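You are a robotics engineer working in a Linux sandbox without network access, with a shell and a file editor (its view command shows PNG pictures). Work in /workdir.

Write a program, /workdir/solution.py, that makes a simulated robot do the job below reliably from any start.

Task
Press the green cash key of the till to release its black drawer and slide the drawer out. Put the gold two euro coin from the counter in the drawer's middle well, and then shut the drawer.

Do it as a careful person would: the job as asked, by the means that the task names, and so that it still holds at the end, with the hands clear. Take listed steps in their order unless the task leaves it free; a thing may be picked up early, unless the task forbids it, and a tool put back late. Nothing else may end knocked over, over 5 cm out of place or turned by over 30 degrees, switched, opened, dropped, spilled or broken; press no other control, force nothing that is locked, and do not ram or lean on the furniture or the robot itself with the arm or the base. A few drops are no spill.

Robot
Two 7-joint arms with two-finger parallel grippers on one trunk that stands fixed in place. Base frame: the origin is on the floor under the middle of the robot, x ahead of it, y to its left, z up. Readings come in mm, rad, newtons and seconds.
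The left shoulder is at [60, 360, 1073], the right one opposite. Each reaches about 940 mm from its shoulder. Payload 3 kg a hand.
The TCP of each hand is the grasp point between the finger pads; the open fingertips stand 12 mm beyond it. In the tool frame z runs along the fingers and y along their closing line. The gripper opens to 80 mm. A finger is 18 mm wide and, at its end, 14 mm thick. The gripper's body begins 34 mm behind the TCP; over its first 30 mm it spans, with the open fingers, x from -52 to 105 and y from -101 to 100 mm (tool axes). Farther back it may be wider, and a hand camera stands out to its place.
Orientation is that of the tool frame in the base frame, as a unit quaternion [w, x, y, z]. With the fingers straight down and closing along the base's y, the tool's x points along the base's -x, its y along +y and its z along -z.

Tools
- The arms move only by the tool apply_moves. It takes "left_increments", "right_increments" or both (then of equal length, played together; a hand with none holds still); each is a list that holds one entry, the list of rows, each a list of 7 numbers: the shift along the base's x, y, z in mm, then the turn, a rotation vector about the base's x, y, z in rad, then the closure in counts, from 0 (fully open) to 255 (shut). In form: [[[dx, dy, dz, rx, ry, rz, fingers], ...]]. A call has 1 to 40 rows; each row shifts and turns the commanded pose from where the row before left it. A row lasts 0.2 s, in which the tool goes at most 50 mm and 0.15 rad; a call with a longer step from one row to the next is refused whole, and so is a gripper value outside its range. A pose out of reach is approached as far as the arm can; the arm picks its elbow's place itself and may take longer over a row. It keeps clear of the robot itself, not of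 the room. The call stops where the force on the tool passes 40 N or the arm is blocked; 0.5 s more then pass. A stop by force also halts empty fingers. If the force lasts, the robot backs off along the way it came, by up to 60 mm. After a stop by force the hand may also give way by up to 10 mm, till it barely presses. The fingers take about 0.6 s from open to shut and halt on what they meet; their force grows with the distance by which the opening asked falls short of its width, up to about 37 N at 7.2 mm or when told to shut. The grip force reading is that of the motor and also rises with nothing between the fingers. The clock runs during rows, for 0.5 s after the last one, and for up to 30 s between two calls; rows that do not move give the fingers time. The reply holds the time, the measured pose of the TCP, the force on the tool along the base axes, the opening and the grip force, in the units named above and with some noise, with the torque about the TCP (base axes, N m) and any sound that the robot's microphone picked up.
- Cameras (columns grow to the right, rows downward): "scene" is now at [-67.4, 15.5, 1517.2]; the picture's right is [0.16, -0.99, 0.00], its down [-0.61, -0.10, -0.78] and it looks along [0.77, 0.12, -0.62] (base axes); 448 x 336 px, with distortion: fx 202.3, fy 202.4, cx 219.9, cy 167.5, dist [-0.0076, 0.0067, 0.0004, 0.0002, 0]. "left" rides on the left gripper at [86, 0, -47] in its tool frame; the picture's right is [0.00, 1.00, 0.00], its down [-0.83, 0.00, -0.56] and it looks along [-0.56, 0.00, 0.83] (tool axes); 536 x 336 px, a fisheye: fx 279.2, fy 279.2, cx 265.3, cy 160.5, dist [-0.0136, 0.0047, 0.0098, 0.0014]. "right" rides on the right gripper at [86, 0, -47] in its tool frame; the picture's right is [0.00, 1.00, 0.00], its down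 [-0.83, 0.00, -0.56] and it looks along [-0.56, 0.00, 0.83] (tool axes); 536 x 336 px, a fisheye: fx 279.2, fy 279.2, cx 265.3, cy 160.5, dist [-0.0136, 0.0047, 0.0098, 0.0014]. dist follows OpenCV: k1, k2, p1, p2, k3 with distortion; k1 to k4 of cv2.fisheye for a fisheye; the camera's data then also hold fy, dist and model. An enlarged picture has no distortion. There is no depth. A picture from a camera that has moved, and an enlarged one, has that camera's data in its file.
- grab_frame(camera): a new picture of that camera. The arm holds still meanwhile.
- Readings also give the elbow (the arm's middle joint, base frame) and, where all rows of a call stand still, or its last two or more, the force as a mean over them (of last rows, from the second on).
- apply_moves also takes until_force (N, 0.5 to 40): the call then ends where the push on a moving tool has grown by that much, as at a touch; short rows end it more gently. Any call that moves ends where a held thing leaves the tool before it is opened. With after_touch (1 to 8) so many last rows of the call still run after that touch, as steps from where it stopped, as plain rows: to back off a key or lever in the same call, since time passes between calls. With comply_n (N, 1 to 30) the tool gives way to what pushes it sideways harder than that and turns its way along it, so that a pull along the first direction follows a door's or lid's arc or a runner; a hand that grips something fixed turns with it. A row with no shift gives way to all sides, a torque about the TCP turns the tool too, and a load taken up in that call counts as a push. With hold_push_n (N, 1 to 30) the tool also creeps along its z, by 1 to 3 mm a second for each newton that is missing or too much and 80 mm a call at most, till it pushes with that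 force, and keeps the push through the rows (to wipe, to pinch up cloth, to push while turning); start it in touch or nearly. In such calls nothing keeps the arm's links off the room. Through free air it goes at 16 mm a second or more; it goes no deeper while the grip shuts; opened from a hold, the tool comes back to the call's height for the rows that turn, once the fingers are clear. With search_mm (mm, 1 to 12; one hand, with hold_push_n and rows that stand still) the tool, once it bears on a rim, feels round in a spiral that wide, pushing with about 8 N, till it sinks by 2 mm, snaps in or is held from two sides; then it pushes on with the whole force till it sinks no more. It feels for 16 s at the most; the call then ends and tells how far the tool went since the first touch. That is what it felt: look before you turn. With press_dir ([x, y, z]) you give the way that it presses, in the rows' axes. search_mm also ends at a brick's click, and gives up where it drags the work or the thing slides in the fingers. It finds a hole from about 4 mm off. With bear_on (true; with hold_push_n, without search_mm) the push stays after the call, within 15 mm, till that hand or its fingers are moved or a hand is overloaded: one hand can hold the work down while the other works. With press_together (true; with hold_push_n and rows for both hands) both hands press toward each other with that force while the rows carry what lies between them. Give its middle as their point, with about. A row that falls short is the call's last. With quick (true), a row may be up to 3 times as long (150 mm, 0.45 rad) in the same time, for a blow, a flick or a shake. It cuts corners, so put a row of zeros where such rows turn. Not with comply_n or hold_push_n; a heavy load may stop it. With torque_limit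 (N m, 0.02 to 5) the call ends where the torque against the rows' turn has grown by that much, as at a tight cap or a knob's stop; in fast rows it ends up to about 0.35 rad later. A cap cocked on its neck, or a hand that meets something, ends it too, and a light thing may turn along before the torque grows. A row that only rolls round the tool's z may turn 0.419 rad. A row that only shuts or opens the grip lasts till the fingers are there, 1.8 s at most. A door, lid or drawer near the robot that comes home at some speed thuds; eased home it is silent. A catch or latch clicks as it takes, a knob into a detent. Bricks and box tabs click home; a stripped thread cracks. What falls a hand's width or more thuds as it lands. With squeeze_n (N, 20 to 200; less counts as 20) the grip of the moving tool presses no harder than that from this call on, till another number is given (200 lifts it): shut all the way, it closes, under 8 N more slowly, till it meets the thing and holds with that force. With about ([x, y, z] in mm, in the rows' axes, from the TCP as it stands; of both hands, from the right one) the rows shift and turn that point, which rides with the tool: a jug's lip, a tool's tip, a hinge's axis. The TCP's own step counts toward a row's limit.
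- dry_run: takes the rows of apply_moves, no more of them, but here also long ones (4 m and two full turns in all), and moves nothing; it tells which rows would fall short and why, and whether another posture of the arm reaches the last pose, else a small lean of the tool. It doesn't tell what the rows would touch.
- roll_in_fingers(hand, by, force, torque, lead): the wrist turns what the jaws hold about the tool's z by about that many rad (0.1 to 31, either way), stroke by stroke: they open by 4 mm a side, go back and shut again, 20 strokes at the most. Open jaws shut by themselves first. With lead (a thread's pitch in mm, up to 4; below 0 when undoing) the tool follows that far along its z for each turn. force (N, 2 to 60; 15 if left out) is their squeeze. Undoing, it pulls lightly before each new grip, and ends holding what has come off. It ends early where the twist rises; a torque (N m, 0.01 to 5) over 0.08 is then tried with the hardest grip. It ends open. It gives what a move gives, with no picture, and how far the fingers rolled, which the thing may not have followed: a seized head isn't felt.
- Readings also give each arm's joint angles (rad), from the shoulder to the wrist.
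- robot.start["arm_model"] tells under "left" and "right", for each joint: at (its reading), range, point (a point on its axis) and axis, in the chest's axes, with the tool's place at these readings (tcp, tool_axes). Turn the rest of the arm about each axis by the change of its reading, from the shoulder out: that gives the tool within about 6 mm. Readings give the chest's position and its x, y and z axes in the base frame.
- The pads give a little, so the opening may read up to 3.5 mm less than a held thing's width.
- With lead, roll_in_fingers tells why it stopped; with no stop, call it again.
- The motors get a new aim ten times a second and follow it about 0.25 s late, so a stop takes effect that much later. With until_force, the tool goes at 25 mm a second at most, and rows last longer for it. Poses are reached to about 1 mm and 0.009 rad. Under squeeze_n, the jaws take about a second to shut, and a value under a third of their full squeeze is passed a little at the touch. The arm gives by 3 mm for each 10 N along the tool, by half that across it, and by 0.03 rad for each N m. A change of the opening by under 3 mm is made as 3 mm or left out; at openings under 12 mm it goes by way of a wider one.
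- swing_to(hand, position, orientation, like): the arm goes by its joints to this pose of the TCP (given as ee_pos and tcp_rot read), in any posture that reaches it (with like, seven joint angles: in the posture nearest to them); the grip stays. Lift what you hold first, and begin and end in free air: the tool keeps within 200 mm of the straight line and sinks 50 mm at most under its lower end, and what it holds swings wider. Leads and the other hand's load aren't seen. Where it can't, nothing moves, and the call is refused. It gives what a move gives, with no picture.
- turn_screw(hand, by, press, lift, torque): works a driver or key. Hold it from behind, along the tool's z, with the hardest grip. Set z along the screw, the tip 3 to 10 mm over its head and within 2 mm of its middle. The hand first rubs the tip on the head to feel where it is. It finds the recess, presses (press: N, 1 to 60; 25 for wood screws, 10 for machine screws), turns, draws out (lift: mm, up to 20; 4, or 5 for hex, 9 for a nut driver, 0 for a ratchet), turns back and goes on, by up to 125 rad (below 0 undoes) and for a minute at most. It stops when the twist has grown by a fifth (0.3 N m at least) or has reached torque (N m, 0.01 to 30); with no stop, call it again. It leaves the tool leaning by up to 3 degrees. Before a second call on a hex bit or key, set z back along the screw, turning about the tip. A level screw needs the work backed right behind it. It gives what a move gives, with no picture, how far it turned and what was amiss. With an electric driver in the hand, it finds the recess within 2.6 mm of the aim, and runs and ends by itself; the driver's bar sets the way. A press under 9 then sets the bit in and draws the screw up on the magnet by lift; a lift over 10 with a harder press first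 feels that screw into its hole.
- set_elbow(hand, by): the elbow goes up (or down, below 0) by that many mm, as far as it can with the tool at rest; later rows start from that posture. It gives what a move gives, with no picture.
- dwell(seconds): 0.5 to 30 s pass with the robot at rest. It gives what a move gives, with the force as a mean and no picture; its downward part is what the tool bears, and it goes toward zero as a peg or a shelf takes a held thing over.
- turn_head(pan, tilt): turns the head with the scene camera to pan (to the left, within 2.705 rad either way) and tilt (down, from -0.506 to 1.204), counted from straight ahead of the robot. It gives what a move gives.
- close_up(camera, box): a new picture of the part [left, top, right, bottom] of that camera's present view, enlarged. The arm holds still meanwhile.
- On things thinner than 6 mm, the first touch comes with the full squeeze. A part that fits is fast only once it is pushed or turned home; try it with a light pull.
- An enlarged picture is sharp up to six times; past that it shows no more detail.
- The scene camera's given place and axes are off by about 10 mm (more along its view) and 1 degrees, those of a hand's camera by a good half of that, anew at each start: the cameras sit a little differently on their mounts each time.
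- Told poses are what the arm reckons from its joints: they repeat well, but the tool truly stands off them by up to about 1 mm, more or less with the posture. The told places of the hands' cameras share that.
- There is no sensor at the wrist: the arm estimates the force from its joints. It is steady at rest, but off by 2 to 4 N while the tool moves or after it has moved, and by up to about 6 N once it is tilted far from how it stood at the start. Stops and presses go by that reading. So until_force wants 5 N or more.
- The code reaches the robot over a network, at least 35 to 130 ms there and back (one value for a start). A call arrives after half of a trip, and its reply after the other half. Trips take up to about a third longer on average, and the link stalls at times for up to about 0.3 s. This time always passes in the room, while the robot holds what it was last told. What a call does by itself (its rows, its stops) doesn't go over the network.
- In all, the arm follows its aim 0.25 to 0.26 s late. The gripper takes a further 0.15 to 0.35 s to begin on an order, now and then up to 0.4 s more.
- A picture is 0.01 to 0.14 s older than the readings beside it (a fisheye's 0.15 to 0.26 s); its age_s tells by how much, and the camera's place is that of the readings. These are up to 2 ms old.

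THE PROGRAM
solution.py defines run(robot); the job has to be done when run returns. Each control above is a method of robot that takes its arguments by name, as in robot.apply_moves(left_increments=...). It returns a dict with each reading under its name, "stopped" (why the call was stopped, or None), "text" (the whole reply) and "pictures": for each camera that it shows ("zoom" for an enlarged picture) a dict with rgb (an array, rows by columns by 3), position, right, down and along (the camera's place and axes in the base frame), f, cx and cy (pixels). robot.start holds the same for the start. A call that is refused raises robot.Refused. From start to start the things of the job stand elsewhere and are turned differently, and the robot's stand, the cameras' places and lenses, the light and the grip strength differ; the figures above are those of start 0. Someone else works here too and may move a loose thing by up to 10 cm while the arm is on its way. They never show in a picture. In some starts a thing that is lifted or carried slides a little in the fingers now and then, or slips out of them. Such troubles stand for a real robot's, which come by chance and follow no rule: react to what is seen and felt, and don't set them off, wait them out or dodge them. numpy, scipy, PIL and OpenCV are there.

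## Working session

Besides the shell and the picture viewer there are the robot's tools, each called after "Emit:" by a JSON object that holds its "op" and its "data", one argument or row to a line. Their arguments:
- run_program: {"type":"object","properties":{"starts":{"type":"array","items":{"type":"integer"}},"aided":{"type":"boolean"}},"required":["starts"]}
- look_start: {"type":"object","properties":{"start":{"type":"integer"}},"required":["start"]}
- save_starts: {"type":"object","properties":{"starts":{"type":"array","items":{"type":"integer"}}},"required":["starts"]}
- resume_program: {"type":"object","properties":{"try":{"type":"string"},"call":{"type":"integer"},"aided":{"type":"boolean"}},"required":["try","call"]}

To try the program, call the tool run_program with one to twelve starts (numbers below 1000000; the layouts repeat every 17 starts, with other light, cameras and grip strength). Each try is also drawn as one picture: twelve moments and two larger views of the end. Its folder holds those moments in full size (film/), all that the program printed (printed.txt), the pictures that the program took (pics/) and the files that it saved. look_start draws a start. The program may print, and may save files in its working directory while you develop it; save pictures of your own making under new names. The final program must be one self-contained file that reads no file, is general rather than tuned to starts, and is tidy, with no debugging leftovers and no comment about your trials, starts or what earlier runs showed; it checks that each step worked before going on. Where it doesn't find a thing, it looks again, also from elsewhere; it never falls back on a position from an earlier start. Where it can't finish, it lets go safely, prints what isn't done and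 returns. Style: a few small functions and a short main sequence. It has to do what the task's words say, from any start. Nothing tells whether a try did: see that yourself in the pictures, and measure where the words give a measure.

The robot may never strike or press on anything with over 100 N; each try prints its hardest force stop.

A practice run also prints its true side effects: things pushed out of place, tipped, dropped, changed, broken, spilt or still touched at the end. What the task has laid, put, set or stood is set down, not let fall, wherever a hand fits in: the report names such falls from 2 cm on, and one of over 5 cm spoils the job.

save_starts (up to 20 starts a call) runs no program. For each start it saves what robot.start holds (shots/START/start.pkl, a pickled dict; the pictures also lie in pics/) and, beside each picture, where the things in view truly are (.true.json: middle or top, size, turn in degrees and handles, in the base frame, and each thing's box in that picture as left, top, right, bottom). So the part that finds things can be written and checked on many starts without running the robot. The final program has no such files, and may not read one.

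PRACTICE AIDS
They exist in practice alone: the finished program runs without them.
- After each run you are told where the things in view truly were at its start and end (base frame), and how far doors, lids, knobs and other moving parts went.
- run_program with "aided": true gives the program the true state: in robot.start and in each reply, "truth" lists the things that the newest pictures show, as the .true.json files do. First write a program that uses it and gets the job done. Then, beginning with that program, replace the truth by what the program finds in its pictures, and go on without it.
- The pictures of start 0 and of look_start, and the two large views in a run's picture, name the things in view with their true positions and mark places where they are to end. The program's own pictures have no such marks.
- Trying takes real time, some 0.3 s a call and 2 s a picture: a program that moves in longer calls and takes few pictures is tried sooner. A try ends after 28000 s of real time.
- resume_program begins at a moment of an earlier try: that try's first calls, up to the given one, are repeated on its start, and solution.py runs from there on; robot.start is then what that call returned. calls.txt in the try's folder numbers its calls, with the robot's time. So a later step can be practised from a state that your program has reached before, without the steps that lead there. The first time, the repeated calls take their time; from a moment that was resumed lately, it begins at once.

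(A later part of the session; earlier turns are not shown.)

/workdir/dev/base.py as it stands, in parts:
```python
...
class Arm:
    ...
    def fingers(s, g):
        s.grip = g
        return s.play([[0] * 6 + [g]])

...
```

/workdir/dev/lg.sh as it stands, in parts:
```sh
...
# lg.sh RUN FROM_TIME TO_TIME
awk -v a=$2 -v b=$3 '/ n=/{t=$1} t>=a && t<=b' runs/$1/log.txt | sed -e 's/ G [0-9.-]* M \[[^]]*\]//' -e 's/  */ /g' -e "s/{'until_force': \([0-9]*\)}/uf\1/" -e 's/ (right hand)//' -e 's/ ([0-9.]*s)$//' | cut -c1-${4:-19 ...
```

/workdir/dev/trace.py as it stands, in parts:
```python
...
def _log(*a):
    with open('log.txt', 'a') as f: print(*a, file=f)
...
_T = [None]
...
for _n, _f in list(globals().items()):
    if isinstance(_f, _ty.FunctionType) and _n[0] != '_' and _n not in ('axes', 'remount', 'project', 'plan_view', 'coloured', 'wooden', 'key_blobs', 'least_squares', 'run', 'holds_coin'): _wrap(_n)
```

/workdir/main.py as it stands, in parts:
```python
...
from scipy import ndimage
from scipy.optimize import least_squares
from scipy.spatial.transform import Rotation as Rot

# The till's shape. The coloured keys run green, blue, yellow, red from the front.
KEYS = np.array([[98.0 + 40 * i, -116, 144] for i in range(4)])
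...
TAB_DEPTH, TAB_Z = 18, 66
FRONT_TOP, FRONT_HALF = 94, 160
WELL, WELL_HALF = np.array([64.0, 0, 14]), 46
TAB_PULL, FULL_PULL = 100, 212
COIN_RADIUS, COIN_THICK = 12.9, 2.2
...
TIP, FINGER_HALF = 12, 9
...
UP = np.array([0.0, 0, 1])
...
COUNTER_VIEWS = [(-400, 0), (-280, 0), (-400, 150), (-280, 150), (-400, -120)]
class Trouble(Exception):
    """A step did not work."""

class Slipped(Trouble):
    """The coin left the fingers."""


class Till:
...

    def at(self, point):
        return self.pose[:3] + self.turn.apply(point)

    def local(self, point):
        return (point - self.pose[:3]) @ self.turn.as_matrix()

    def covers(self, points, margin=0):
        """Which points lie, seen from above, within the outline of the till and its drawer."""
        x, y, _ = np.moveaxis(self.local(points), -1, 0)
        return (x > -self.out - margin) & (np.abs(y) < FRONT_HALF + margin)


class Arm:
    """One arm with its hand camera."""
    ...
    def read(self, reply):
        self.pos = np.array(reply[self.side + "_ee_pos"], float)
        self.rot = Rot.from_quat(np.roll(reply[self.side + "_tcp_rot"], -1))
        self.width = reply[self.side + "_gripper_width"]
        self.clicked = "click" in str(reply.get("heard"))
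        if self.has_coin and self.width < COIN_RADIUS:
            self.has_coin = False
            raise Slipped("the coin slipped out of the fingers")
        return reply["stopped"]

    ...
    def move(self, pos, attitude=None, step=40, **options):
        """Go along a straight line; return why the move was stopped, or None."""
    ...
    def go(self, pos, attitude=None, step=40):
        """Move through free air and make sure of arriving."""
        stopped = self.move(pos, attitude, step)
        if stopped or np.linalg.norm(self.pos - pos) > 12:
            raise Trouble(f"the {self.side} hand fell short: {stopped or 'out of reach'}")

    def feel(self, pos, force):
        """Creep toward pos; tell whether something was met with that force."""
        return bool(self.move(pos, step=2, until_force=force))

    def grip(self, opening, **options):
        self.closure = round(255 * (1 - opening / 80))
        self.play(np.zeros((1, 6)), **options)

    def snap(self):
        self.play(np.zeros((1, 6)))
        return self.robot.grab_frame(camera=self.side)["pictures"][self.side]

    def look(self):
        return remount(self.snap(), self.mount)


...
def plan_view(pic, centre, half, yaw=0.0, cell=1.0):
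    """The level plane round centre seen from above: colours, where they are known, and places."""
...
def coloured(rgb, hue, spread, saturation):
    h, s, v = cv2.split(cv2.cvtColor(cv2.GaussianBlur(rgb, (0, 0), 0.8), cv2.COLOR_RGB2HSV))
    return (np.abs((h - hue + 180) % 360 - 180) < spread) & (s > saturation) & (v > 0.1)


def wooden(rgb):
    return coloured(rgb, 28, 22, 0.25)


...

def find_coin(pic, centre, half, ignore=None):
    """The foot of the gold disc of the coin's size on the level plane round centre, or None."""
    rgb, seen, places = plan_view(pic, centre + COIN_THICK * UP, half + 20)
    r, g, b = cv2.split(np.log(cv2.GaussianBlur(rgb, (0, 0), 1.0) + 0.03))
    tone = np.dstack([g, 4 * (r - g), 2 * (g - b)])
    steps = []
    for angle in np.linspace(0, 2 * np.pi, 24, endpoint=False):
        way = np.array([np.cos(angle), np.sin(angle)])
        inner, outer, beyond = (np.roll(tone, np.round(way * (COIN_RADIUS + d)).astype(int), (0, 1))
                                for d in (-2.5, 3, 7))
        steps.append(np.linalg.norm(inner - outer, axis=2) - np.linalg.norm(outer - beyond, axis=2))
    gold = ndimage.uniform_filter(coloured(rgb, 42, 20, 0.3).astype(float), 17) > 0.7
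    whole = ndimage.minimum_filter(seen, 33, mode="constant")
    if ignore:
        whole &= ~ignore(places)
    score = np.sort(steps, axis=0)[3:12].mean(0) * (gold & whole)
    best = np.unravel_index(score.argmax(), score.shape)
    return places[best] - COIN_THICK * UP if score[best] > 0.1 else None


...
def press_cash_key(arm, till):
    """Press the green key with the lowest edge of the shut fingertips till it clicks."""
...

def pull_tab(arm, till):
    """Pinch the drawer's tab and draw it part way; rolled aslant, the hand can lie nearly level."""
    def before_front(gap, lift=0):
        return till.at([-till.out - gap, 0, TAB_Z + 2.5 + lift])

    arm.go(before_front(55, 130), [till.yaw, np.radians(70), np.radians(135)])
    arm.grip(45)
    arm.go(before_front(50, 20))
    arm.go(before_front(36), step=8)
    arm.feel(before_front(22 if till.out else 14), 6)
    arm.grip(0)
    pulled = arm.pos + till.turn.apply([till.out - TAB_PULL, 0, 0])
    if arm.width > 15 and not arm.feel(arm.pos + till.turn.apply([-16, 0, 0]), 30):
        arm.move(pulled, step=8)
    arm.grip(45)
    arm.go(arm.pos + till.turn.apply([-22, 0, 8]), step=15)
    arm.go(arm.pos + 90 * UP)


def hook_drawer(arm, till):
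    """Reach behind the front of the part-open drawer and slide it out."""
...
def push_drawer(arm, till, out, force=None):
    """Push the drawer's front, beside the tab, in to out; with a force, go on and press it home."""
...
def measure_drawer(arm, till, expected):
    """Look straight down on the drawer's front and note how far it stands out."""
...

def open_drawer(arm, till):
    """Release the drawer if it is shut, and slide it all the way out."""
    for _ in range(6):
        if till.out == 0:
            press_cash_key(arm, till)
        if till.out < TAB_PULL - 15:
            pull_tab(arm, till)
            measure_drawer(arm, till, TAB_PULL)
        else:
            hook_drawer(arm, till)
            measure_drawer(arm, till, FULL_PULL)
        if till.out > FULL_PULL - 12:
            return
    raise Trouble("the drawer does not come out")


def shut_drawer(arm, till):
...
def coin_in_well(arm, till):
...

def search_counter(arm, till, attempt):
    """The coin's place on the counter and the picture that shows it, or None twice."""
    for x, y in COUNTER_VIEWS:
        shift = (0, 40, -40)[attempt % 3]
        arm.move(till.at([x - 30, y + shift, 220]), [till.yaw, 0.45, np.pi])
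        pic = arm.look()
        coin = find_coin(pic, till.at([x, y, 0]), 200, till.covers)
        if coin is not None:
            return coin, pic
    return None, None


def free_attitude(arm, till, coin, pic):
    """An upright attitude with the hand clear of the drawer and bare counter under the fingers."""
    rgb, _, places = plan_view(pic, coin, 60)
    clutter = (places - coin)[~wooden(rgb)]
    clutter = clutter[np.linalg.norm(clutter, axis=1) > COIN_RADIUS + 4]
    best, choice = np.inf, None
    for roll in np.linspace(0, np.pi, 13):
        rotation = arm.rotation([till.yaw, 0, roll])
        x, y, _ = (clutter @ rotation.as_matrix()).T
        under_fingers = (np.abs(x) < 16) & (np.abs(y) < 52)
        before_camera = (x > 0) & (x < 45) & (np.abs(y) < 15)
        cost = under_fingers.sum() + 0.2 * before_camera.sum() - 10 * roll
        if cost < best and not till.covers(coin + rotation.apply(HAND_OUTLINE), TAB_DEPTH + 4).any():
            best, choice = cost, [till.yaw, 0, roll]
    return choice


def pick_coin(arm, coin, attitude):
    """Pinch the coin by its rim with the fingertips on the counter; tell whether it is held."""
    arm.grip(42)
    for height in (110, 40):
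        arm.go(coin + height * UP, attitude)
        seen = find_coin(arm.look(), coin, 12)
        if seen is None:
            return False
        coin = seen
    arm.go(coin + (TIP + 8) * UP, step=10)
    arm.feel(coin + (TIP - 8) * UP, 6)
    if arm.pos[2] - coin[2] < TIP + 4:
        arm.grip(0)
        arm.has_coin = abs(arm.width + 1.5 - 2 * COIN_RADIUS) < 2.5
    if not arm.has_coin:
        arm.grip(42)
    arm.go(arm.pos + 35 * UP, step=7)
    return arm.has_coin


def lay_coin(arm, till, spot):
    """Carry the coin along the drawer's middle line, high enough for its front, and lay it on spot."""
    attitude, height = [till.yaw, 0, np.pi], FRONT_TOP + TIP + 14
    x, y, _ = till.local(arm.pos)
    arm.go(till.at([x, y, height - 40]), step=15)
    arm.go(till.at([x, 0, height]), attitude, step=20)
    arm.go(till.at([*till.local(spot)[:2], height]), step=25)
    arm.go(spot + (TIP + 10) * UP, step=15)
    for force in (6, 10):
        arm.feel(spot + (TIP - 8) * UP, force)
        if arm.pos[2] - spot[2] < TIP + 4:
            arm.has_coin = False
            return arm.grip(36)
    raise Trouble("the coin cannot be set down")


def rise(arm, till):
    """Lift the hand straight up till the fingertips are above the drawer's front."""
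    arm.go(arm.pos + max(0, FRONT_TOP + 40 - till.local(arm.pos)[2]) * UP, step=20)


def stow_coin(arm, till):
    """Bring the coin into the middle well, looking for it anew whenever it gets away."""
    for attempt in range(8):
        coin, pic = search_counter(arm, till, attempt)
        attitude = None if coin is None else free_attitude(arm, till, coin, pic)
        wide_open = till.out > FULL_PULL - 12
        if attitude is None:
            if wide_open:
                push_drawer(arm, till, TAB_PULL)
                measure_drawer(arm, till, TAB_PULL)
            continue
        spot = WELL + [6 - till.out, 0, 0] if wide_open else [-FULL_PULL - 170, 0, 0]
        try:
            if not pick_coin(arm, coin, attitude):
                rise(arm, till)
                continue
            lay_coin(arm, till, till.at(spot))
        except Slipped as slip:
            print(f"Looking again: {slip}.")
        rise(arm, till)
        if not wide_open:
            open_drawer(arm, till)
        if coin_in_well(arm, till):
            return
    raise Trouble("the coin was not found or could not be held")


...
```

```bash
cd /workdir && cat > dev/ed.py <<'E'
s=open('/workdir/main.py').read()
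def rep(a,b):
    global s
    assert s.count(a)==1,a
    s=s.replace(a,b)
def func(name,new):
    global s
    i=s.index('\ndef '+name+'(')+1; j=s.index('\n\n\n',i) if '\n\n\n' in s[i:] else len(s.rstrip('\n'))
    s=s[:i]+new.strip('\n')+s[j:]
def save(): open('/workdir/main.py','w').write(s.rstrip('\n')+'\n')
E
PYTHONPATH=dev python - <<'E'
from ed import *
rep('from scipy.optimize import least_squares\n','from scipy.optimize import least_squares\nfrom scipy.signal import fftconvolve\n')
rep('''class Slipped(Trouble):
    """The coin left the fingers."""''','''class Missed(Trouble):
    """The coin is not in the fingers and has to be looked for again."""''')
rep('raise Slipped(','raise Missed(')
rep('''    def grip(self, opening''','''    def lower(self, pos):
        """Go slowly where something may be in the way; tell whether the way was free."""
        return not self.move(pos, step=5, until_force=10) and np.linalg.norm(self.pos - pos) < 6

    def grip(self, opening''')
func('find_coin','''
def disc_scores(rgb):
    """For each cell of a plan view, how clearly a coin's rim runs round it on plain ground."""
    r, g, b = cv2.split(np.log(cv2.GaussianBlur(rgb, (0, 0), 1.0) + 0.03))
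    dx, dy = np.gradient(np.dstack([g, 5 * (r - g), 2 * (g - b)]), axis=(0, 1))
    edges = ((dx + 1j * dy) ** 2).sum(-1) / ((dx ** 2 + dy ** 2).sum(-1) + 0.04 ** 2)
    x, y = np.mgrid[-26:27, -26:27]
    rim = np.exp(-((np.hypot(x, y) - COIN_RADIUS) / 1.2) ** 2)
    ground = np.abs(np.hypot(x, y) - 22) < 4
    along_rim = fftconvolve(edges, rim / rim.sum() * np.exp(-2j * np.arctan2(y, x)), "same").real
    return along_rim - 0.8 * fftconvolve(np.abs(edges), ground / ground.sum(), "same")


def find_coin(pic, centre, half, wanted=None):
    """The foot of the coin on the level plane within half of centre, or None."""
    rgb, seen, places = plan_view(pic, centre + COIN_THICK * UP, half + 30)
    scores = disc_scores(rgb) * ndimage.minimum_filter(seen, 33)
    scores *= np.abs(places - centre).max(-1) <= half
    if wanted:
        scores *= wanted(rgb, places)
    best = np.unravel_index(scores.argmax(), scores.shape)
    return places[best] - COIN_THICK * UP if scores[best] > 0.3 else None
''')
func('pull_tab','''
def pull_tab(arm, till):
    """Pinch the drawer's tab aslant, which wedges it between the pads, and draw it part way."""
    def before_front(gap, lift=0):
        return till.at([-till.out - gap, 0, TAB_Z + 3 + lift])

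    arm.go(before_front(55, 130), [till.yaw, np.radians(63), np.radians(135)])
    arm.grip(45)
    arm.go(before_front(50, 70))
    arm.raise_elbow()
    arm.go(before_front(36), step=15)
    arm.feel(before_front(24 if till.out else 16), 6)
    arm.grip(0)
    pulled = arm.pos + till.turn.apply([till.out - TAB_PULL, 0, 0])
    if arm.width > 15 and not arm.feel(arm.pos + till.turn.apply([-16, 0, 0]), 30):
        arm.move(pulled, step=8)
    arm.grip(45)
    arm.go(arm.pos + till.turn.apply([-22, 0, 10]), step=15)
    arm.go(arm.pos + 100 * UP)
''')
rep('''    def snap(self):''','''    def raise_elbow(self):
        """Lift the elbow, and with it the wrist of a near-level hand, away from the counter."""
        self.read(self.robot.set_elbow(hand=self.side, by=80))

    def snap(self):''')
func('search_counter','''
def look_at_counter(arm, till, x, y):
    arm.move(till.at([x - 30, y, 220]), [till.yaw, 0.45, np.pi])
    return arm.look()


def search_counter(arm, till, shift):
    """The coin's place on the counter and the picture that shows it, or None twice."""
    def gold_or_glaring(rgb, places):
        shiny = coloured(rgb, 45, 25, 0.2) | (rgb[..., 1] > 0.8)
        return (ndimage.uniform_filter(shiny.astype(float), 17) > 0.6) & ~till.covers(places)

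    for x, y in COUNTER_VIEWS:
        pic = look_at_counter(arm, till, x, y + shift)
        coin = find_coin(pic, till.at([x, y, 0]), 200, gold_or_glaring)
        if coin is not None:
            return coin, pic
    return None, None


def bare_spot(arm, till):
    """The most open spot of the counter well before the drawer's way."""
    x = -FULL_PULL - 170
    rgb, seen, places = plan_view(look_at_counter(arm, till, x, 0), till.at([x, 0, 0]), 70, till.yaw)
    room = ndimage.distance_transform_edt(np.pad(wooden(rgb) & seen, 1))[1:-1, 1:-1]
    return places[np.unravel_index(room.argmax(), room.shape)]
''')
rep('def free_attitude(arm, till, coin, pic):','def free_attitude(arm, till, coin, pic, best_roll):')
rep('np.linspace(0, np.pi, 13)','np.radians(np.arange(-15, 226, 15))')
rep('- 10 * roll','+ 20 * abs(roll - best_roll)')
func('pick_coin','''
def coin_below(arm, coin, heights):
    """The coin's place as seen from the first of these heights above it that shows it."""
    for height in heights:
        if not arm.lower(coin + height * UP):
            raise Missed("something is in the way to the coin")
        seen = find_coin(arm.look(), coin, 14)
        if seen is not None:
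            return seen
    raise Missed("the coin is no longer where it was seen")


def pick_coin(arm, coin, attitude):
    """Pinch the coin by its rim, with the fingertips on the counter, and lift it."""
    arm.grip(42)
    arm.go(coin + 190 * UP, attitude)
    coin = coin_below(arm, coin, (110, 150))
    coin = coin_below(arm, coin, (40, 110))
    if arm.lower(coin + (TIP + 8) * UP):
        arm.feel(coin + (TIP - 8) * UP, 6)
    if abs(arm.pos[2] - coin[2] - TIP) > 5:
        raise Missed("the fingers did not get down to the counter")
    arm.grip(0)
    if abs(arm.width + 1.5 - 2 * COIN_RADIUS) > 2.5:
        arm.grip(42)
        raise Missed("the fingers did not close on the coin")
    arm.has_coin = True
    arm.go(arm.pos + 38 * UP, step=8)
''')
func('lay_coin','''
def carry_over_front(arm, till, spot):
    """Carry the coin low to the drawer's middle line, then over its front to above spot."""
    x, _, low = till.local(arm.pos)
    high = FRONT_TOP + TIP + 12
    arm.go(till.at([min(x, -till.out - 135), 0, low]), step=25)
    arm.go(till.at([-till.out - 135, 0, low]), [till.yaw, 0, np.pi], step=25)
    arm.go(till.at([-till.out - 40, 0, high]), step=25)
    arm.go(till.at([*till.local(spot)[:2], high]), step=25)


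def lay_coin(arm, spot):
    """Go down till the fingertips stand on spot, and only then let the coin go."""
    arm.go(spot + 50 * UP, step=20)
    if arm.lower(spot + (TIP + 8) * UP):
        for force in (6, 10):
            arm.feel(spot + (TIP - 8) * UP, force)
            if arm.pos[2] - spot[2] < TIP + 4:
                arm.has_coin = False
                return arm.grip(36)
    raise Trouble("the coin cannot be set down")
''')
func('stow_coin','''
def make_room(arm, till):
    """Push the drawer part way in, or else home, to uncover the counter before it."""
    if till.wide_open:
        push_drawer(arm, till, TAB_PULL)
        measure_drawer(arm, till, TAB_PULL)
    elif till.out:
        shut_drawer(arm, till)


def move_coin(arm, till, coin, attitude):
    """Lay the coin in the well or, while that is not laid open, out of the drawer's way."""
    spot = till.at(WELL + [6 - till.out, 0, 0]) if till.wide_open else bare_spot(arm, till)
    try:
        pick_coin(arm, coin, attitude)
        if till.wide_open:
            carry_over_front(arm, till, spot)
        lay_coin(arm, spot)
        laid = True
    except Missed as miss:
        print(f"Looking again: {miss}.")
        laid = False
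    arm.go(arm.pos + max(0, FRONT_TOP + 40 - till.local(arm.pos)[2]) * UP, step=20)
    return laid


def stow_coin(arm, till):
    """Bring the coin into the middle well, looking for it anew whenever it gets away."""
    for shift, roll in 4 * [(0, np.pi), (40, np.pi), (-40, np.pi / 2)]:
        coin, pic = search_counter(arm, till, shift)
        attitude = None if coin is None else free_attitude(arm, till, coin, pic, roll)
        if attitude is None:
            make_room(arm, till)
            continue
        if move_coin(arm, till, coin, attitude):
            open_drawer(arm, till)
        if till.wide_open and coin_in_well(arm, till):
            return
    raise Trouble("the coin was not found or could not be held")
''')
import ed
i=ed.s.index('def rise('); j=ed.s.index('\n\n\n',i)+3; ed.s=ed.s[:i]+ed.s[j:]
rep('''    def at(self, point):''','''    @property
    def wide_open(self):
        return self.out > FULL_PULL - 12

    def at(self, point):''')
func('open_drawer','''
def open_drawer(arm, till):
    """Release the drawer if it is shut, and slide it all the way out."""
    for _ in range(8):
        if till.wide_open:
            return
        if till.out == 0:
            press_cash_key(arm, till)
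        if till.out < TAB_PULL - 15:
            pull_tab(arm, till)
            measure_drawer(arm, till, TAB_PULL)
        else:
            hook_drawer(arm, till)
            measure_drawer(arm, till, FULL_PULL)
    raise Trouble("the drawer does not come out")
''')
save()
E
python - <<'E'
s=open('/workdir/dev/trace.py').read()
s=s.replace("'holds_coin')","'disc_scores', 'fftconvolve', 'look_at_counter')")
s+='''
_re = Arm.raise_elbow
def _raise(self):
    _r = self.read
    def rd(r): _log('  elbow', r['text'][:0], r['stopped'], np.array(r[self.side + '_joint angles']), np.round(r[self.side + '_elbow']), _T[0].local(np.array(r[self.side + '_ee_pos']))); return _r(r)
    self.read = rd
    try: _re(self)
    finally: del self.read
Arm.raise_elbow = _raise
import pickle as _pk, inspect as _insp
_look, _n = Arm.look, [0]
def _lk(self):
    pic = _look(self); _n[0] += 1
    _pk.dump(dict(pic=dict(pic), truth=None, till=_T[0].pose.copy(), out=_T[0].out, tcp=self.pos.copy(), att=self.attitude.copy(), who=_insp.stack()[1].function), open(f'd{_n[0]:02d}.pkl', 'wb'))
    return pic
Arm.look = _lk
_ds = disc_scores
def disc_scores(rgb):
    s = _ds(rgb); _log('  best disc', round(float(s[30:-30, 30:-30].max()), 2), f'd{_n[0]:02d}'); return s
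'''
open('/workdir/dev/trace.py','w').write(s)
E
cat main.py dev/trace.py > solution.py; python -c "import solution"
```

```text
(no output)
```

Emit:
{"op": "run_program", "data": {
  "starts": [9,13,6,8]
}}

```text
start 9: the program ran to its end; ended at 129 s after 87 calls; force stops 0; side effects: none; picture: runs/013_start9/film.png
truly, at the start (base frame, mm): cash key middle [851.0, 115.0, 994.0], slid to -0.0 (shut 0.0, open 4.0); cash drawer middle [862.0, 232.0, 884.0], slid to 0.0 (shut 0.0, open 220.0); two euro coin middle [324.0, 160.0, 851.0], turned -84.0 degrees; drum tap middle [859.0, 548.0, 1160.0], turned to 0.0 degrees (shut 0.0, open 90.0); screw cap middle [515.0, 631.0, 1010.0], turned -84.0 degrees; till power switch middle [846.0, 321.0, 992.0], turned to -8.0 degrees (shut 8.0, open -8.0); card reader five key middle [475.0, 410.0, 881.0], slid to -0.0 (shut 0.0, open 2.0); card reader middle [515.0, 420.0, 876.0], turned -76.0 degrees; zero key middle [840.0, 230.0, 994.0], slid to -0.0 (shut 0.0, open 4.0); card reader enter key middle [447.0, 386.0, 875.0], slid to -0.0 (shut 0.0, open 2.0); card reader cancel key middle [440.0, 418.0, 875.0], slid to -0.0 (shut 0.0, open 2.0); double zero key middle [843.0, 194.0, 994.0], slid to -0.0 (shut 0.0, open 4.0); one key middle [880.0, 234.0, 994.0], slid to -0.0 (shut 0.0, open 4.0); screw cap middle [526.0, 722.0, 1010.0], turned -84.0 degrees; two key middle [883.0, 198.0, 994.0], slid to -0.0 (shut 0.0, open 4.0); empty refill bottle middle [515.0, 631.0, 932.0], turned -84.0 degrees
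truly, at the end (base frame, mm): cash key middle [851.0, 115.0, 994.0], slid to -0.0 (shut 0.0, open 4.0); cash drawer middle [862.0, 232.0, 884.0], slid to -0.0 (shut 0.0, open 220.0); two euro coin middle [824.0, 230.0, 865.0], turned -85.0 degrees; zero key middle [840.0, 230.0, 994.0], slid to -0.0 (shut 0.0, open 4.0); double zero key middle [843.0, 194.0, 994.0], slid to -0.0 (shut 0.0, open 4.0); till power switch middle [846.0, 321.0, 992.0], turned to -8.0 degrees (shut 8.0, open -8.0); one key middle [880.0, 234.0, 994.0], slid to -0.0 (shut 0.0, open 4.0); two key middle [883.0, 198.0, 994.0], slid to -0.0 (shut 0.0, open 4.0); three key middle [887.0, 162.0, 994.0], slid to -0.0 (shut 0.0, open 4.0); card key middle [891.0, 118.0, 994.0], slid to -0.0 (shut 0.0, open 4.0); four key middle [919.0, 238.0, 994.0], slid to -0.0 (shut 0.0, open 4.0); five key middle [923.0, 202.0, 994.0], slid to -0.0 (shut 0.0, open 4.0); six key middle [926.0, 166.0, 994.0], slid to -0.0 (shut 0.0, open 4.0); plus key middle [931.0, 122.0, 994.0], slid to -0.0 (shut 0.0, open 4.0); seven key middle [959.0, 242.0, 994.0], slid to -0.0 (shut 0.0, open 4.0); eight key middle [963.0, 206.0, 994.0], slid to -0.0 (shut 0.0, open 4.0)
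truly, parts that move: cash key slides from 0 (shut) to 4 (open) mm: -0 at the start, -0 to 3.7 on the way, -0 at the end; cash drawer slides from 0 (shut) to 220 (open) mm: 0 at the start, 0 to 213.1 on the way, -0 at the end; drum tap turns from 0 (shut) to 90 (open) degrees: 0 at the start, 0 to 0 on the way, 0 at the end; till power switch turns from 8 (shut) to -8 (open) degrees: -8 at the start, -8 to -8 on the way, -8 at the end; card reader five key slides from 0 (shut) to 2 (open) mm: -0 at the start, -0 to -0 on the way, -0 at the end; zero key slides from 0 (shut) to 4 (open) mm: -0 at the start, -0 to -0 on the way, -0 at the end; card reader enter key slides from 0 (shut) to 2 (open) mm: -0 at the start, -0 to -0 on the way, -0 at the end; card reader cancel key slides from 0 (shut) to 2 (open) mm: -0 at the start, -0 to -0 on the way, -0 at the end
Done: the coin lies in the middle well and the drawer is shut.

start 13: the program ran to its end; ended at 133 s after 87 calls; force stops 0; side effects: none; picture: runs/013_start13/film.png
truly, at the start (base frame, mm): cash key middle [825.0, -115.0, 994.0], slid to -0.0 (shut 0.0, open 4.0); cash drawer middle [855.0, -1.0, 884.0], slid to 0.0 (shut 0.0, open 220.0); two euro coin middle [313.0, 17.0, 851.0], turned -94.0 degrees; screw cap middle [579.0, 450.0, 1010.0], turned -94.0 degrees; drum tap middle [905.0, 311.0, 1160.0], turned to 0.0 degrees (shut 0.0, open 90.0); screw cap middle [605.0, 538.0, 1010.0], turned -94.0 degrees; card reader five key middle [503.0, 239.0, 881.0], slid to -0.0 (shut 0.0, open 2.0); card reader middle [544.0, 242.0, 876.0], turned -86.0 degrees
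truly, at the end (base frame, mm): cash key middle [825.0, -115.0, 994.0], slid to -0.0 (shut 0.0, open 4.0); cash drawer middle [855.0, -1.0, 884.0], slid to -0.0 (shut 0.0, open 220.0); two euro coin middle [813.0, 4.0, 865.0], turned -95.0 degrees; zero key middle [833.0, 1.0, 994.0], slid to -0.0 (shut 0.0, open 4.0); double zero key middle [830.0, -35.0, 994.0], slid to -0.0 (shut 0.0, open 4.0); till power switch middle [854.0, 90.0, 992.0], turned to -8.0 degrees (shut 8.0, open -8.0); one key middle [873.0, -2.0, 994.0], slid to -0.0 (shut 0.0, open 4.0); two key middle [870.0, -38.0, 994.0], slid to -0.0 (shut 0.0, open 4.0); three key middle [868.0, -74.0, 994.0], slid to -0.0 (shut 0.0, open 4.0); four key middle [912.0, -5.0, 994.0], slid to -0.0 (shut 0.0, open 4.0); card key middle [864.0, -118.0, 994.0], slid to -0.0 (shut 0.0, open 4.0); five key middle [910.0, -41.0, 994.0], slid to -0.0 (shut 0.0, open 4.0); six key middle [907.0, -76.0, 994.0], slid to -0.0 (shut 0.0, open 4.0); plus key middle [904.0, -120.0, 994.0], slid to -0.0 (shut 0.0, open 4.0); screw cap middle [579.0, 450.0, 1010.0], turned -94.0 degrees; seven key middle [952.0, -7.0, 994.0], slid to -0.0 (shut 0.0, open 4.0)
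truly, parts that move: cash key slides from 0 (shut) to 4 (open) mm: -0 at the start, -0 to 3.8 on the way, -0 at the end; cash drawer slides from 0 (shut) to 220 (open) mm: 0 at the start, 0 to 213.9 on the way, -0 at the end; drum tap turns from 0 (shut) to 90 (open) degrees: 0 at the start, 0 to 0 on the way, 0 at the end; card reader five key slides from 0 (shut) to 2 (open) mm: -0 at the start, -0 to -0 on the way, -0 at the end; double zero key slides from 0 (shut) to 4 (open) mm: -0 at the start, -0 to -0 on the way, -0 at the end; card key slides from 0 (shut) to 4 (open) mm: -0 at the start, -0 to -0 on the way, -0 at the end; three key slides from 0 (shut) to 4 (open) mm: -0 at the start, -0 to -0 on the way, -0 at the end; zero key slides from 0 (shut) to 4 (open) mm: -0 at the start, -0 to -0 on the way, -0 at the end
Done: the coin lies in the middle well and the drawer is shut.

start 6: the program ran to its end; ended at 124 s after 87 calls; force stops 0; side effects: none; picture: runs/013_start6/film.png
truly, at the start (base frame, mm): cash key middle [823.0, -102.0, 994.0], slid to -0.0 (shut 0.0, open 4.0); cash drawer middle [854.0, 13.0, 884.0], slid to 0.0 (shut 0.0, open 220.0); two euro coin middle [312.0, 31.0, 851.0], turned -94.0 degrees; screw cap middle [578.0, 463.0, 1010.0], turned -94.0 degrees; card key middle [863.0, -104.0, 994.0], slid to -0.0 (shut 0.0, open 4.0); card reader five key middle [502.0, 252.0, 881.0], slid to -0.0 (shut 0.0, open 2.0)
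truly, at the end (base frame, mm): cash key middle [823.0, -102.0, 994.0], slid to -0.0 (shut 0.0, open 4.0); cash drawer middle [854.0, 13.0, 884.0], slid to -0.0 (shut 0.0, open 220.0); two euro coin middle [822.0, 14.0, 865.0], turned -94.0 degrees; zero key middle [832.0, 14.0, 994.0], slid to -0.0 (shut 0.0, open 4.0); double zero key middle [829.0, -22.0, 994.0], slid to -0.0 (shut 0.0, open 4.0); till power switch middle [854.0, 103.0, 992.0], turned to -8.0 degrees (shut 8.0, open -8.0); one key middle [872.0, 11.0, 994.0], slid to -0.0 (shut 0.0, open 4.0); two key middle [869.0, -25.0, 994.0], slid to -0.0 (shut 0.0, open 4.0); three key middle [867.0, -61.0, 994.0], slid to -0.0 (shut 0.0, open 4.0); four key middle [912.0, 8.0, 994.0], slid to -0.0 (shut 0.0, open 4.0); card key middle [863.0, -104.0, 994.0], slid to -0.0 (shut 0.0, open 4.0); five key middle [909.0, -28.0, 994.0], slid to -0.0 (shut 0.0, open 4.0); six key middle [906.0, -63.0, 994.0], slid to -0.0 (shut 0.0, open 4.0); plus key middle [903.0, -107.0, 994.0], slid to -0.0 (shut 0.0, open 4.0); screw cap middle [578.0, 463.0, 1010.0], turned -94.0 degrees; seven key middle [951.0, 6.0, 994.0], slid to -0.0 (shut 0.0, open 4.0)
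truly, parts that move: cash key slides from 0 (shut) to 4 (open) mm: -0 at the start, -0 to 3.8 on the way, -0 at the end; cash drawer slides from 0 (shut) to 220 (open) mm: 0 at the start, 0 to 215 on the way, -0 at the end; card key slides from 0 (shut) to 4 (open) mm: -0 at the start, -0 to -0 on the way, -0 at the end; card reader five key slides from 0 (shut) to 2 (open) mm: -0 at the start, -0 to -0 on the way, -0 at the end; double zero key slides from 0 (shut) to 4 (open) mm: -0 at the start, -0 to -0 on the way, -0 at the end; three key slides from 0 (shut) to 4 (open) mm: -0 at the start, -0 to -0 on the way, -0 at the end; zero key slides from 0 (shut) to 4 (open) mm: -0 at the start, -0 to -0 on the way, -0 at the end; two key slides from 0 (shut) to 4 (open) mm: -0 at the start, -0 to -0 on the way, -0 at the end
Done: the coin lies in the middle well and the drawer is shut.

start 8: the program ran to its end; ended at 129 s after 87 calls; force stops 0; side effects: none; picture: runs/013_start8/film.png
truly, at the start (base frame, mm): cash key middle [908.0, -195.0, 994.0], slid to -0.0 (shut 0.0, open 4.0); cash drawer middle [944.0, -82.0, 884.0], slid to 0.0 (shut 0.0, open 220.0); two euro coin middle [403.0, -39.0, 851.0], turned -97.0 degrees
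truly, at the end (base frame, mm): cash key middle [908.0, -195.0, 994.0], slid to -0.0 (shut 0.0, open 4.0); cash drawer middle [944.0, -82.0, 884.0], slid to -0.0 (shut 0.0, open 220.0); two euro coin middle [903.0, -78.0, 865.0], turned -98.0 degrees; zero key middle [922.0, -80.0, 994.0], slid to -0.0 (shut 0.0, open 4.0); double zero key middle [918.0, -115.0, 994.0], slid to -0.0 (shut 0.0, open 4.0); till power switch middle [947.0, 8.0, 992.0], turned to -8.0 degrees (shut 8.0, open -8.0); one key middle [961.0, -84.0, 994.0], slid to -0.0 (shut 0.0, open 4.0); two key middle [957.0, -120.0, 994.0], slid to -0.0 (shut 0.0, open 4.0); three key middle [953.0, -156.0, 994.0], slid to -0.0 (shut 0.0, open 4.0); four key middle [1001.0, -89.0, 994.0], slid to -0.0 (shut 0.0, open 4.0); card key middle [948.0, -199.0, 994.0], slid to -0.0 (shut 0.0, open 4.0); five key middle [997.0, -125.0, 994.0], slid to -0.0 (shut 0.0, open 4.0); six key middle [993.0, -160.0, 994.0], slid to -0.0 (shut 0.0, open 4.0); plus key middle [988.0, -204.0, 994.0], slid to -0.0 (shut 0.0, open 4.0); seven key middle [1041.0, -94.0, 994.0], slid to -0.0 (shut 0.0, open 4.0); eight key middle [1037.0, -129.0, 994.0], slid to -0.0 (shut 0.0, open 4.0)
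truly, parts that move: cash key slides from 0 (shut) to 4 (open) mm: -0 at the start, -0 to 3.8 on the way, -0 at the end; cash drawer slides from 0 (shut) to 220 (open) mm: 0 at the start, 0 to 213.4 on the way, -0 at the end; double zero key slides from 0 (shut) to 4 (open) mm: -0 at the start, -0 to -0 on the way, -0 at the end; card key slides from 0 (shut) to 4 (open) mm: -0 at the start, -0 to -0 on the way, -0 at the end; three key slides from 0 (shut) to 4 (open) mm: -0 at the start, -0 to -0 on the way, -0 at the end; zero key slides from 0 (shut) to 4 (open) mm: -0 at the start, -0 to -0 on the way, -0 at the end; two key slides from 0 (shut) to 4 (open) mm: -0 at the start, -0 to -0 on the way, -0 at the end; plus key slides from 0 (shut) to 4 (open) mm: -0 at the start, -0 to -0 on the way, -0 at the end
Done: the coin lies in the middle well and the drawer is shut.
```

```bash
cd /workdir && cp main.py dev/main_v2.py; for s in 9 13 6 8; do echo == $s; awk '/> pull_tab/{f=1} /> measure/{f=0} f' runs/013_start$s/log.txt | sed -n '4,10p' | sed -e 's/  */ /g' -e "s/{'until_force': \([0-9]*\)}/uf\1/" -e 's/ (right hand)//' -e 's/ M \[[^]]*\]//'; grep -E 'best disc|drawer_out|free_att.*\[' runs/013_start$s/log.txt | sed 's/(.*//; s/best disc//; s/= //' | tr '\n' ' '; echo; done
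```

```text
== 9
 40.5 r n=2 [-49.9 -0.5 138.1] w 45.3 F [-1.4, -0.7, 1.3] G 0.1 q [ 1.1 0.9 -0.5 1.3 -1.1 0.4 -0.6] el [ 226. -116. 1212.]
 elbow None [ 1. 0.9 -0.4 1.3 -1.2 0.5 -0.6] [ 237. -126. 1216.] [-49.8 -0.7 138.2]
 43.1 r n=5 [-35.8 0.7 69.6] w 45.3 F [-2.0, 0.9, 0.9] G 0.0 q [ 1. 1. -0.4 1.1 -1.2 0.4 -0.5] el [ 254. -115. 1167.]
 45.0 r n=10 [-25.2 0.3 68.8] w 45.3 F [-3.7, 0.9, 2.2] uf6 stopped in row 7: touch G 0.0 q [ 1. 1.1 -0.4 1.1 -1.2 0.5 -0.5] el [ 262. -117. 1156.]
 46.9 r n=1 [-25.1 1.2 70.4] w 27.6 F [-3.9, 0.2, 3.4] G 41.5 q [ 1. 1.1 -0.4 1.1 -1.2 0.5 -0.5] el [ 261. -117. 1156.]
 49.1 r n=8 [-39.2 1.2 70.4] w 27.3 F [2.1, 2.9, 1.9] uf30 G 41.2 q [ 1. 1. -0.4 1.2 -1.2 0.4 -0.5] el [ 252. -114. 1171.]
 51.9 r n=11 [-126.7 0.1 70.5] w 27.3 F [-2.4, -0.6, 2.1] G 40.8 q [ 1.2 0.8 -0.5 1.5 -1.4 0.5 -0.2] el [ 194. -108. 1232.]
drawer_out 101.00  drawer_out 213.00     0.68 d03 free_attitude [0.09, 0.0, 3.14]     0.78 d04    0.6 d05    0.76 d06 drawer_out 0.00  
== 13
 40.5 r n=2 [-50. -0.5 139.1] w 44.5 F [1.3, 0.4, -0.9] G 0.0 q [ 1.6 0.9 -1.2 1.9 -0.8 -0. -0.6] el [ 136. -87. 1236.]
 elbow None [ 1.1 0.5 -0.6 1.8 -1.6 0.4 -0.2] [ 200. -185. 1310.] [-49.7 0.3 139.4]
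 44.2 r n=5 [-36. -0.5 69.1] w 44.5 F [1.7, 1.0, -0.1] G 0.0 q [ 1.1 0.7 -0.6 1.7 -1.7 0.4 0. ] el [ 224. -158. 1270.]
 46.5 r n=11 [-25.5 0.8 68.6] w 44.5 F [-0.8, 0.2, 0.5] uf6 stopped in row 8: touch G 0.0 q [ 1. 0.7 -0.6 1.7 -1.7 0.4 0. ] el [ 231. -158. 1264.]
 48.3 r n=1 [-25.2 0.3 70. ] w 28.1 F [-0.1, 0.4, 2.2] G 31.1 q [ 1. 0.7 -0.6 1.7 -1.7 0.3 0.1] el [ 231. -158. 1265.]
 50.5 r n=8 [-35.9 0.3 70. ] w 27.9 F [13.0, 5.2, -1.0] uf30 G 31.0 q [ 1.1 0.7 -0.6 1.7 -1.7 0.4 0.1] el [ 225. -159. 1271.]
 53.6 r n=12 [-130. -0.2 70.2] w 28.1 F [2.5, -2.4, 1.9] G 31.1 q [ 1.2 0.5 -0.6 2. -1.8 0.5 0.2] el [ 176. -173. 1315.]
drawer_out 103.00  drawer_out 213.00     0.64 d03 free_attitude [-0.08, 0.0, 3.14]     0.75 d04    0.59 d05    0.65 d06 drawer_out -1.00  
== 6
 39.2 r n=2 [-50. -0.8 138.8] w 44.7 F [-0.8, -1.0, 0.8] G 0.0 q [ 1.6 1. -1.2 2. -0.5 -0. -0.8] el [ 127. -78. 1223.]
 elbow None [ 1.2 0.6 -0.8 1.8 -1.5 0.3 -0.2] [ 187. -162. 1300.] [-49.8 -0.9 138.6]
 42.7 r n=5 [-36. -0.5 68.8] w 44.7 F [-0.6, -1.2, 0.1] G 0.1 q [ 1.2 0.8 -0.7 1.7 -1.6 0.3 0. ] el [ 210. -135. 1256.]
 45.1 r n=11 [-24. 0.8 69.4] w 44.7 F [-2.3, -0.5, 1.0] uf6 stopped in row 9: touch G 0.2 q [ 1.2 0.8 -0.7 1.7 -1.6 0.3 0. ] el [ 218. -136. 1250.]
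 46.2 r n=1 [-23.8 1.1 70.4] w 28.1 F [-1.0, -0.6, 1.3] G 32.0 q [ 1.2 0.8 -0.7 1.7 -1.6 0.3 0.1] el [ 218. -135. 1250.]
 48.5 r n=9 [-37.6 1.1 70.4] w 28.1 F [4.6, 0.7, -0.3] uf30 G 31.9 q [ 1.2 0.8 -0.7 1.7 -1.6 0.3 0.1] el [ 209. -136. 1258.]
 51.3 r n=11 [-126.1 0.9 70.3] w 28.1 F [-1.6, -2.1, 1.5] G 32.2 q [ 1.4 0.6 -0.7 2. -1.7 0.4 0.2] el [ 158. -147. 1301.]
drawer_out 101.00  drawer_out 214.00     0.77 d03 free_attitude [-0.07, 0.0, 3.14]     0.74 d04    0.63 d05    0.78 d06 drawer_out -1.00  
== 8
 38.4 r n=2 [-50. -0.3 139.4] w 45.1 F [0.4, 0.3, 3.7] G 0.1 q [ 1.3 1. -1.1 1.7 -0.9 -0.1 -0.6] el [ 219. -119. 1226.]
 elbow None [ 0.6 0.6 -0.2 1.6 -1.7 0.4 -0.2] [ 271. -240. 1292.] [-49.9 -0.5 138.8]
 42.2 r n=5 [-36.5 0.6 69.3] w 45.1 F [-0.5, 1.2, 2.4] G 0.2 q [ 0.6 0.7 -0.2 1.6 -1.8 0.4 -0.1] el [ 298. -225. 1251.]
 44.5 r n=11 [-24.9 0.4 69.7] w 45.1 F [-0.8, 1.5, 2.6] uf6 stopped in row 9: touch G 0.1 q [ 0.6 0.8 -0.2 1.5 -1.8 0.4 -0.1] el [ 304. -227. 1244.]
 45.7 r n=1 [-24.6 0.6 70.5] w 28.1 F [0.5, 1.0, 5.9] G 40.6 q [ 0.6 0.8 -0.2 1.5 -1.9 0.4 -0.1] el [ 304. -227. 1244.]
 47.9 r n=8 [-37.6 0.6 70.3] w 28.1 F [10.0, 2.7, 2.9] uf30 G 41.1 q [ 0.6 0.7 -0.2 1.6 -1.9 0.4 -0. ] el [ 297. -226. 1253.]
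 50.6 r n=11 [-128.8 0.3 70.5] w 28.1 F [3.5, 4.1, 6.7] G 41.3 q [ 0.7 0.5 -0.2 1.9 -2. 0.5 0.1] el [ 249. -226. 1304.]
drawer_out 100.00  drawer_out 210.00     0.72 d03 free_attitude [-0.12, 0.0, 3.14]     0.67 d04    0.54 d05    0.77 d06 drawer_out -3.00  
```

View /workdir/runs/013_start9/film.png

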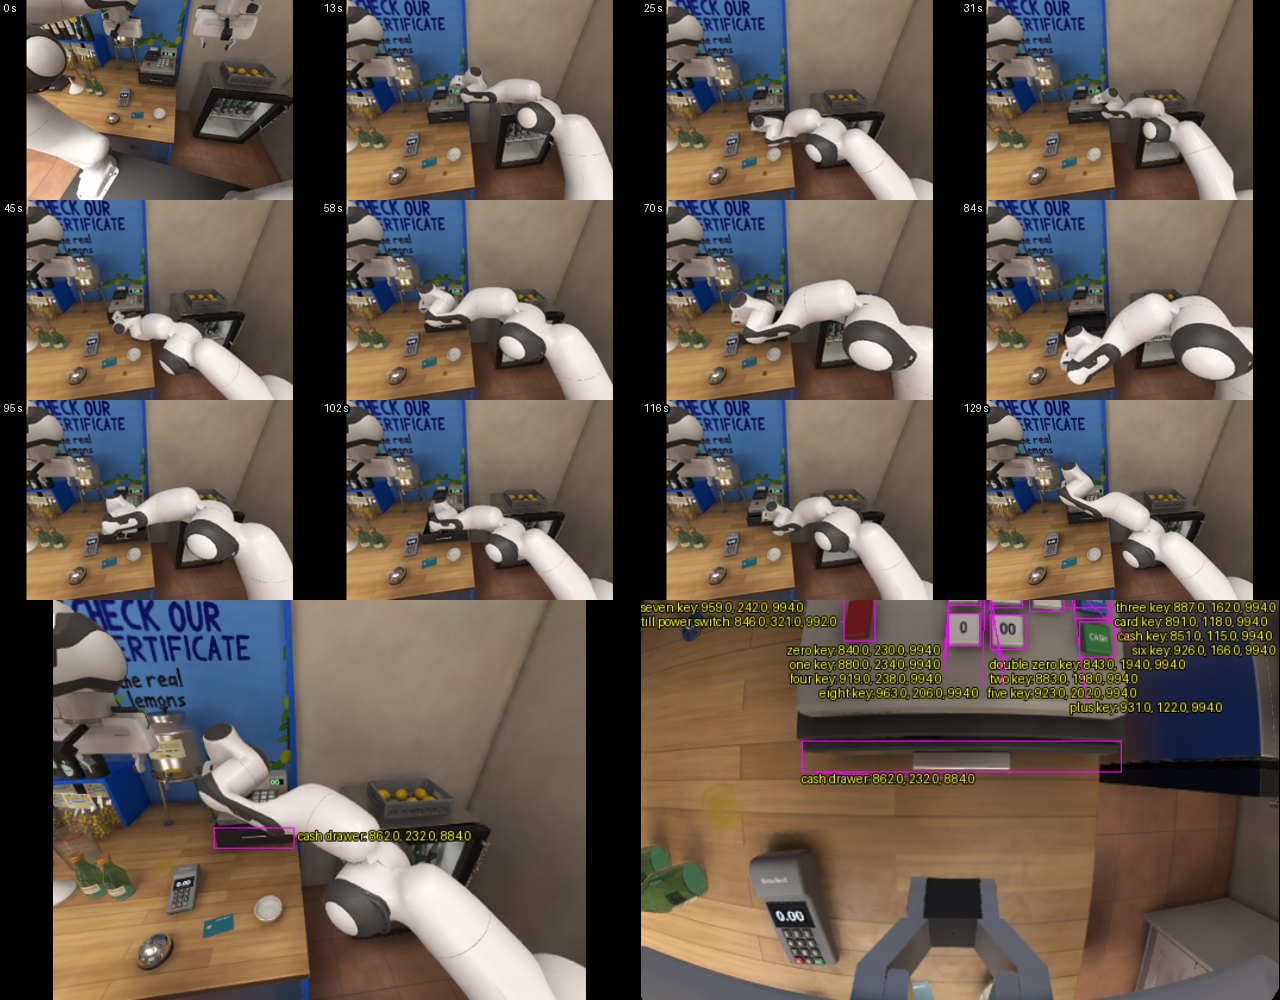

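```bash
cd /workdir && PYTHONPATH=dev python - <<'E'
from ed import *
rep('TAB_Z + 3 + lift','TAB_Z + 4 + lift')
rep('np.radians(63)','np.radians(66)')
rep('''    arm.feel(before_front(24 if till.out else 16), 6)
    arm.grip(0)
''','''    for opening in (34, 0):
        arm.feel(before_front(19), 6)
        arm.grip(opening)
''')
save()
E
cat > dev/awk.py <<'E'

_fc = feel_counter
def feel_counter(arm, till):
    _fc(arm, till)
    key = till.at(KEYS[0])[:2]
    table = {(843, -33): (-262, 30), (839, -62): (-150, -40), (894, -65): (-352, 62), (928, -101): (-398, -75), (861, -15): (-410, 150)}
    x, y = table[min(table, key=lambda k: np.linalg.norm(key - k))]
    coin, pic = search_counter(arm, till, 0)
    pick_coin(arm, coin, [till.yaw, 0, np.pi])
    arm.go(till.at([x, y, 80]), [till.yaw, 0, np.pi if y < 100 else np.pi * 0.5], step=15)
    lay_coin(arm, till.at([x, y, 0]))
    arm.go(arm.pos + 200 * UP)
    _log('##### placed', x, y)
E
cat main.py dev/trace.py dev/awk.py > solution.py; python - <<'E'
import sys; sys.path.insert(0,'/workdir')
from main import *
print(Rot.from_euler("ZYZ",[0,np.pi,-np.pi/2]).apply([1,0,0]))
E
```

```text
[-2.22044605e-16 -1.00000000e+00 -2.46519033e-32]
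```

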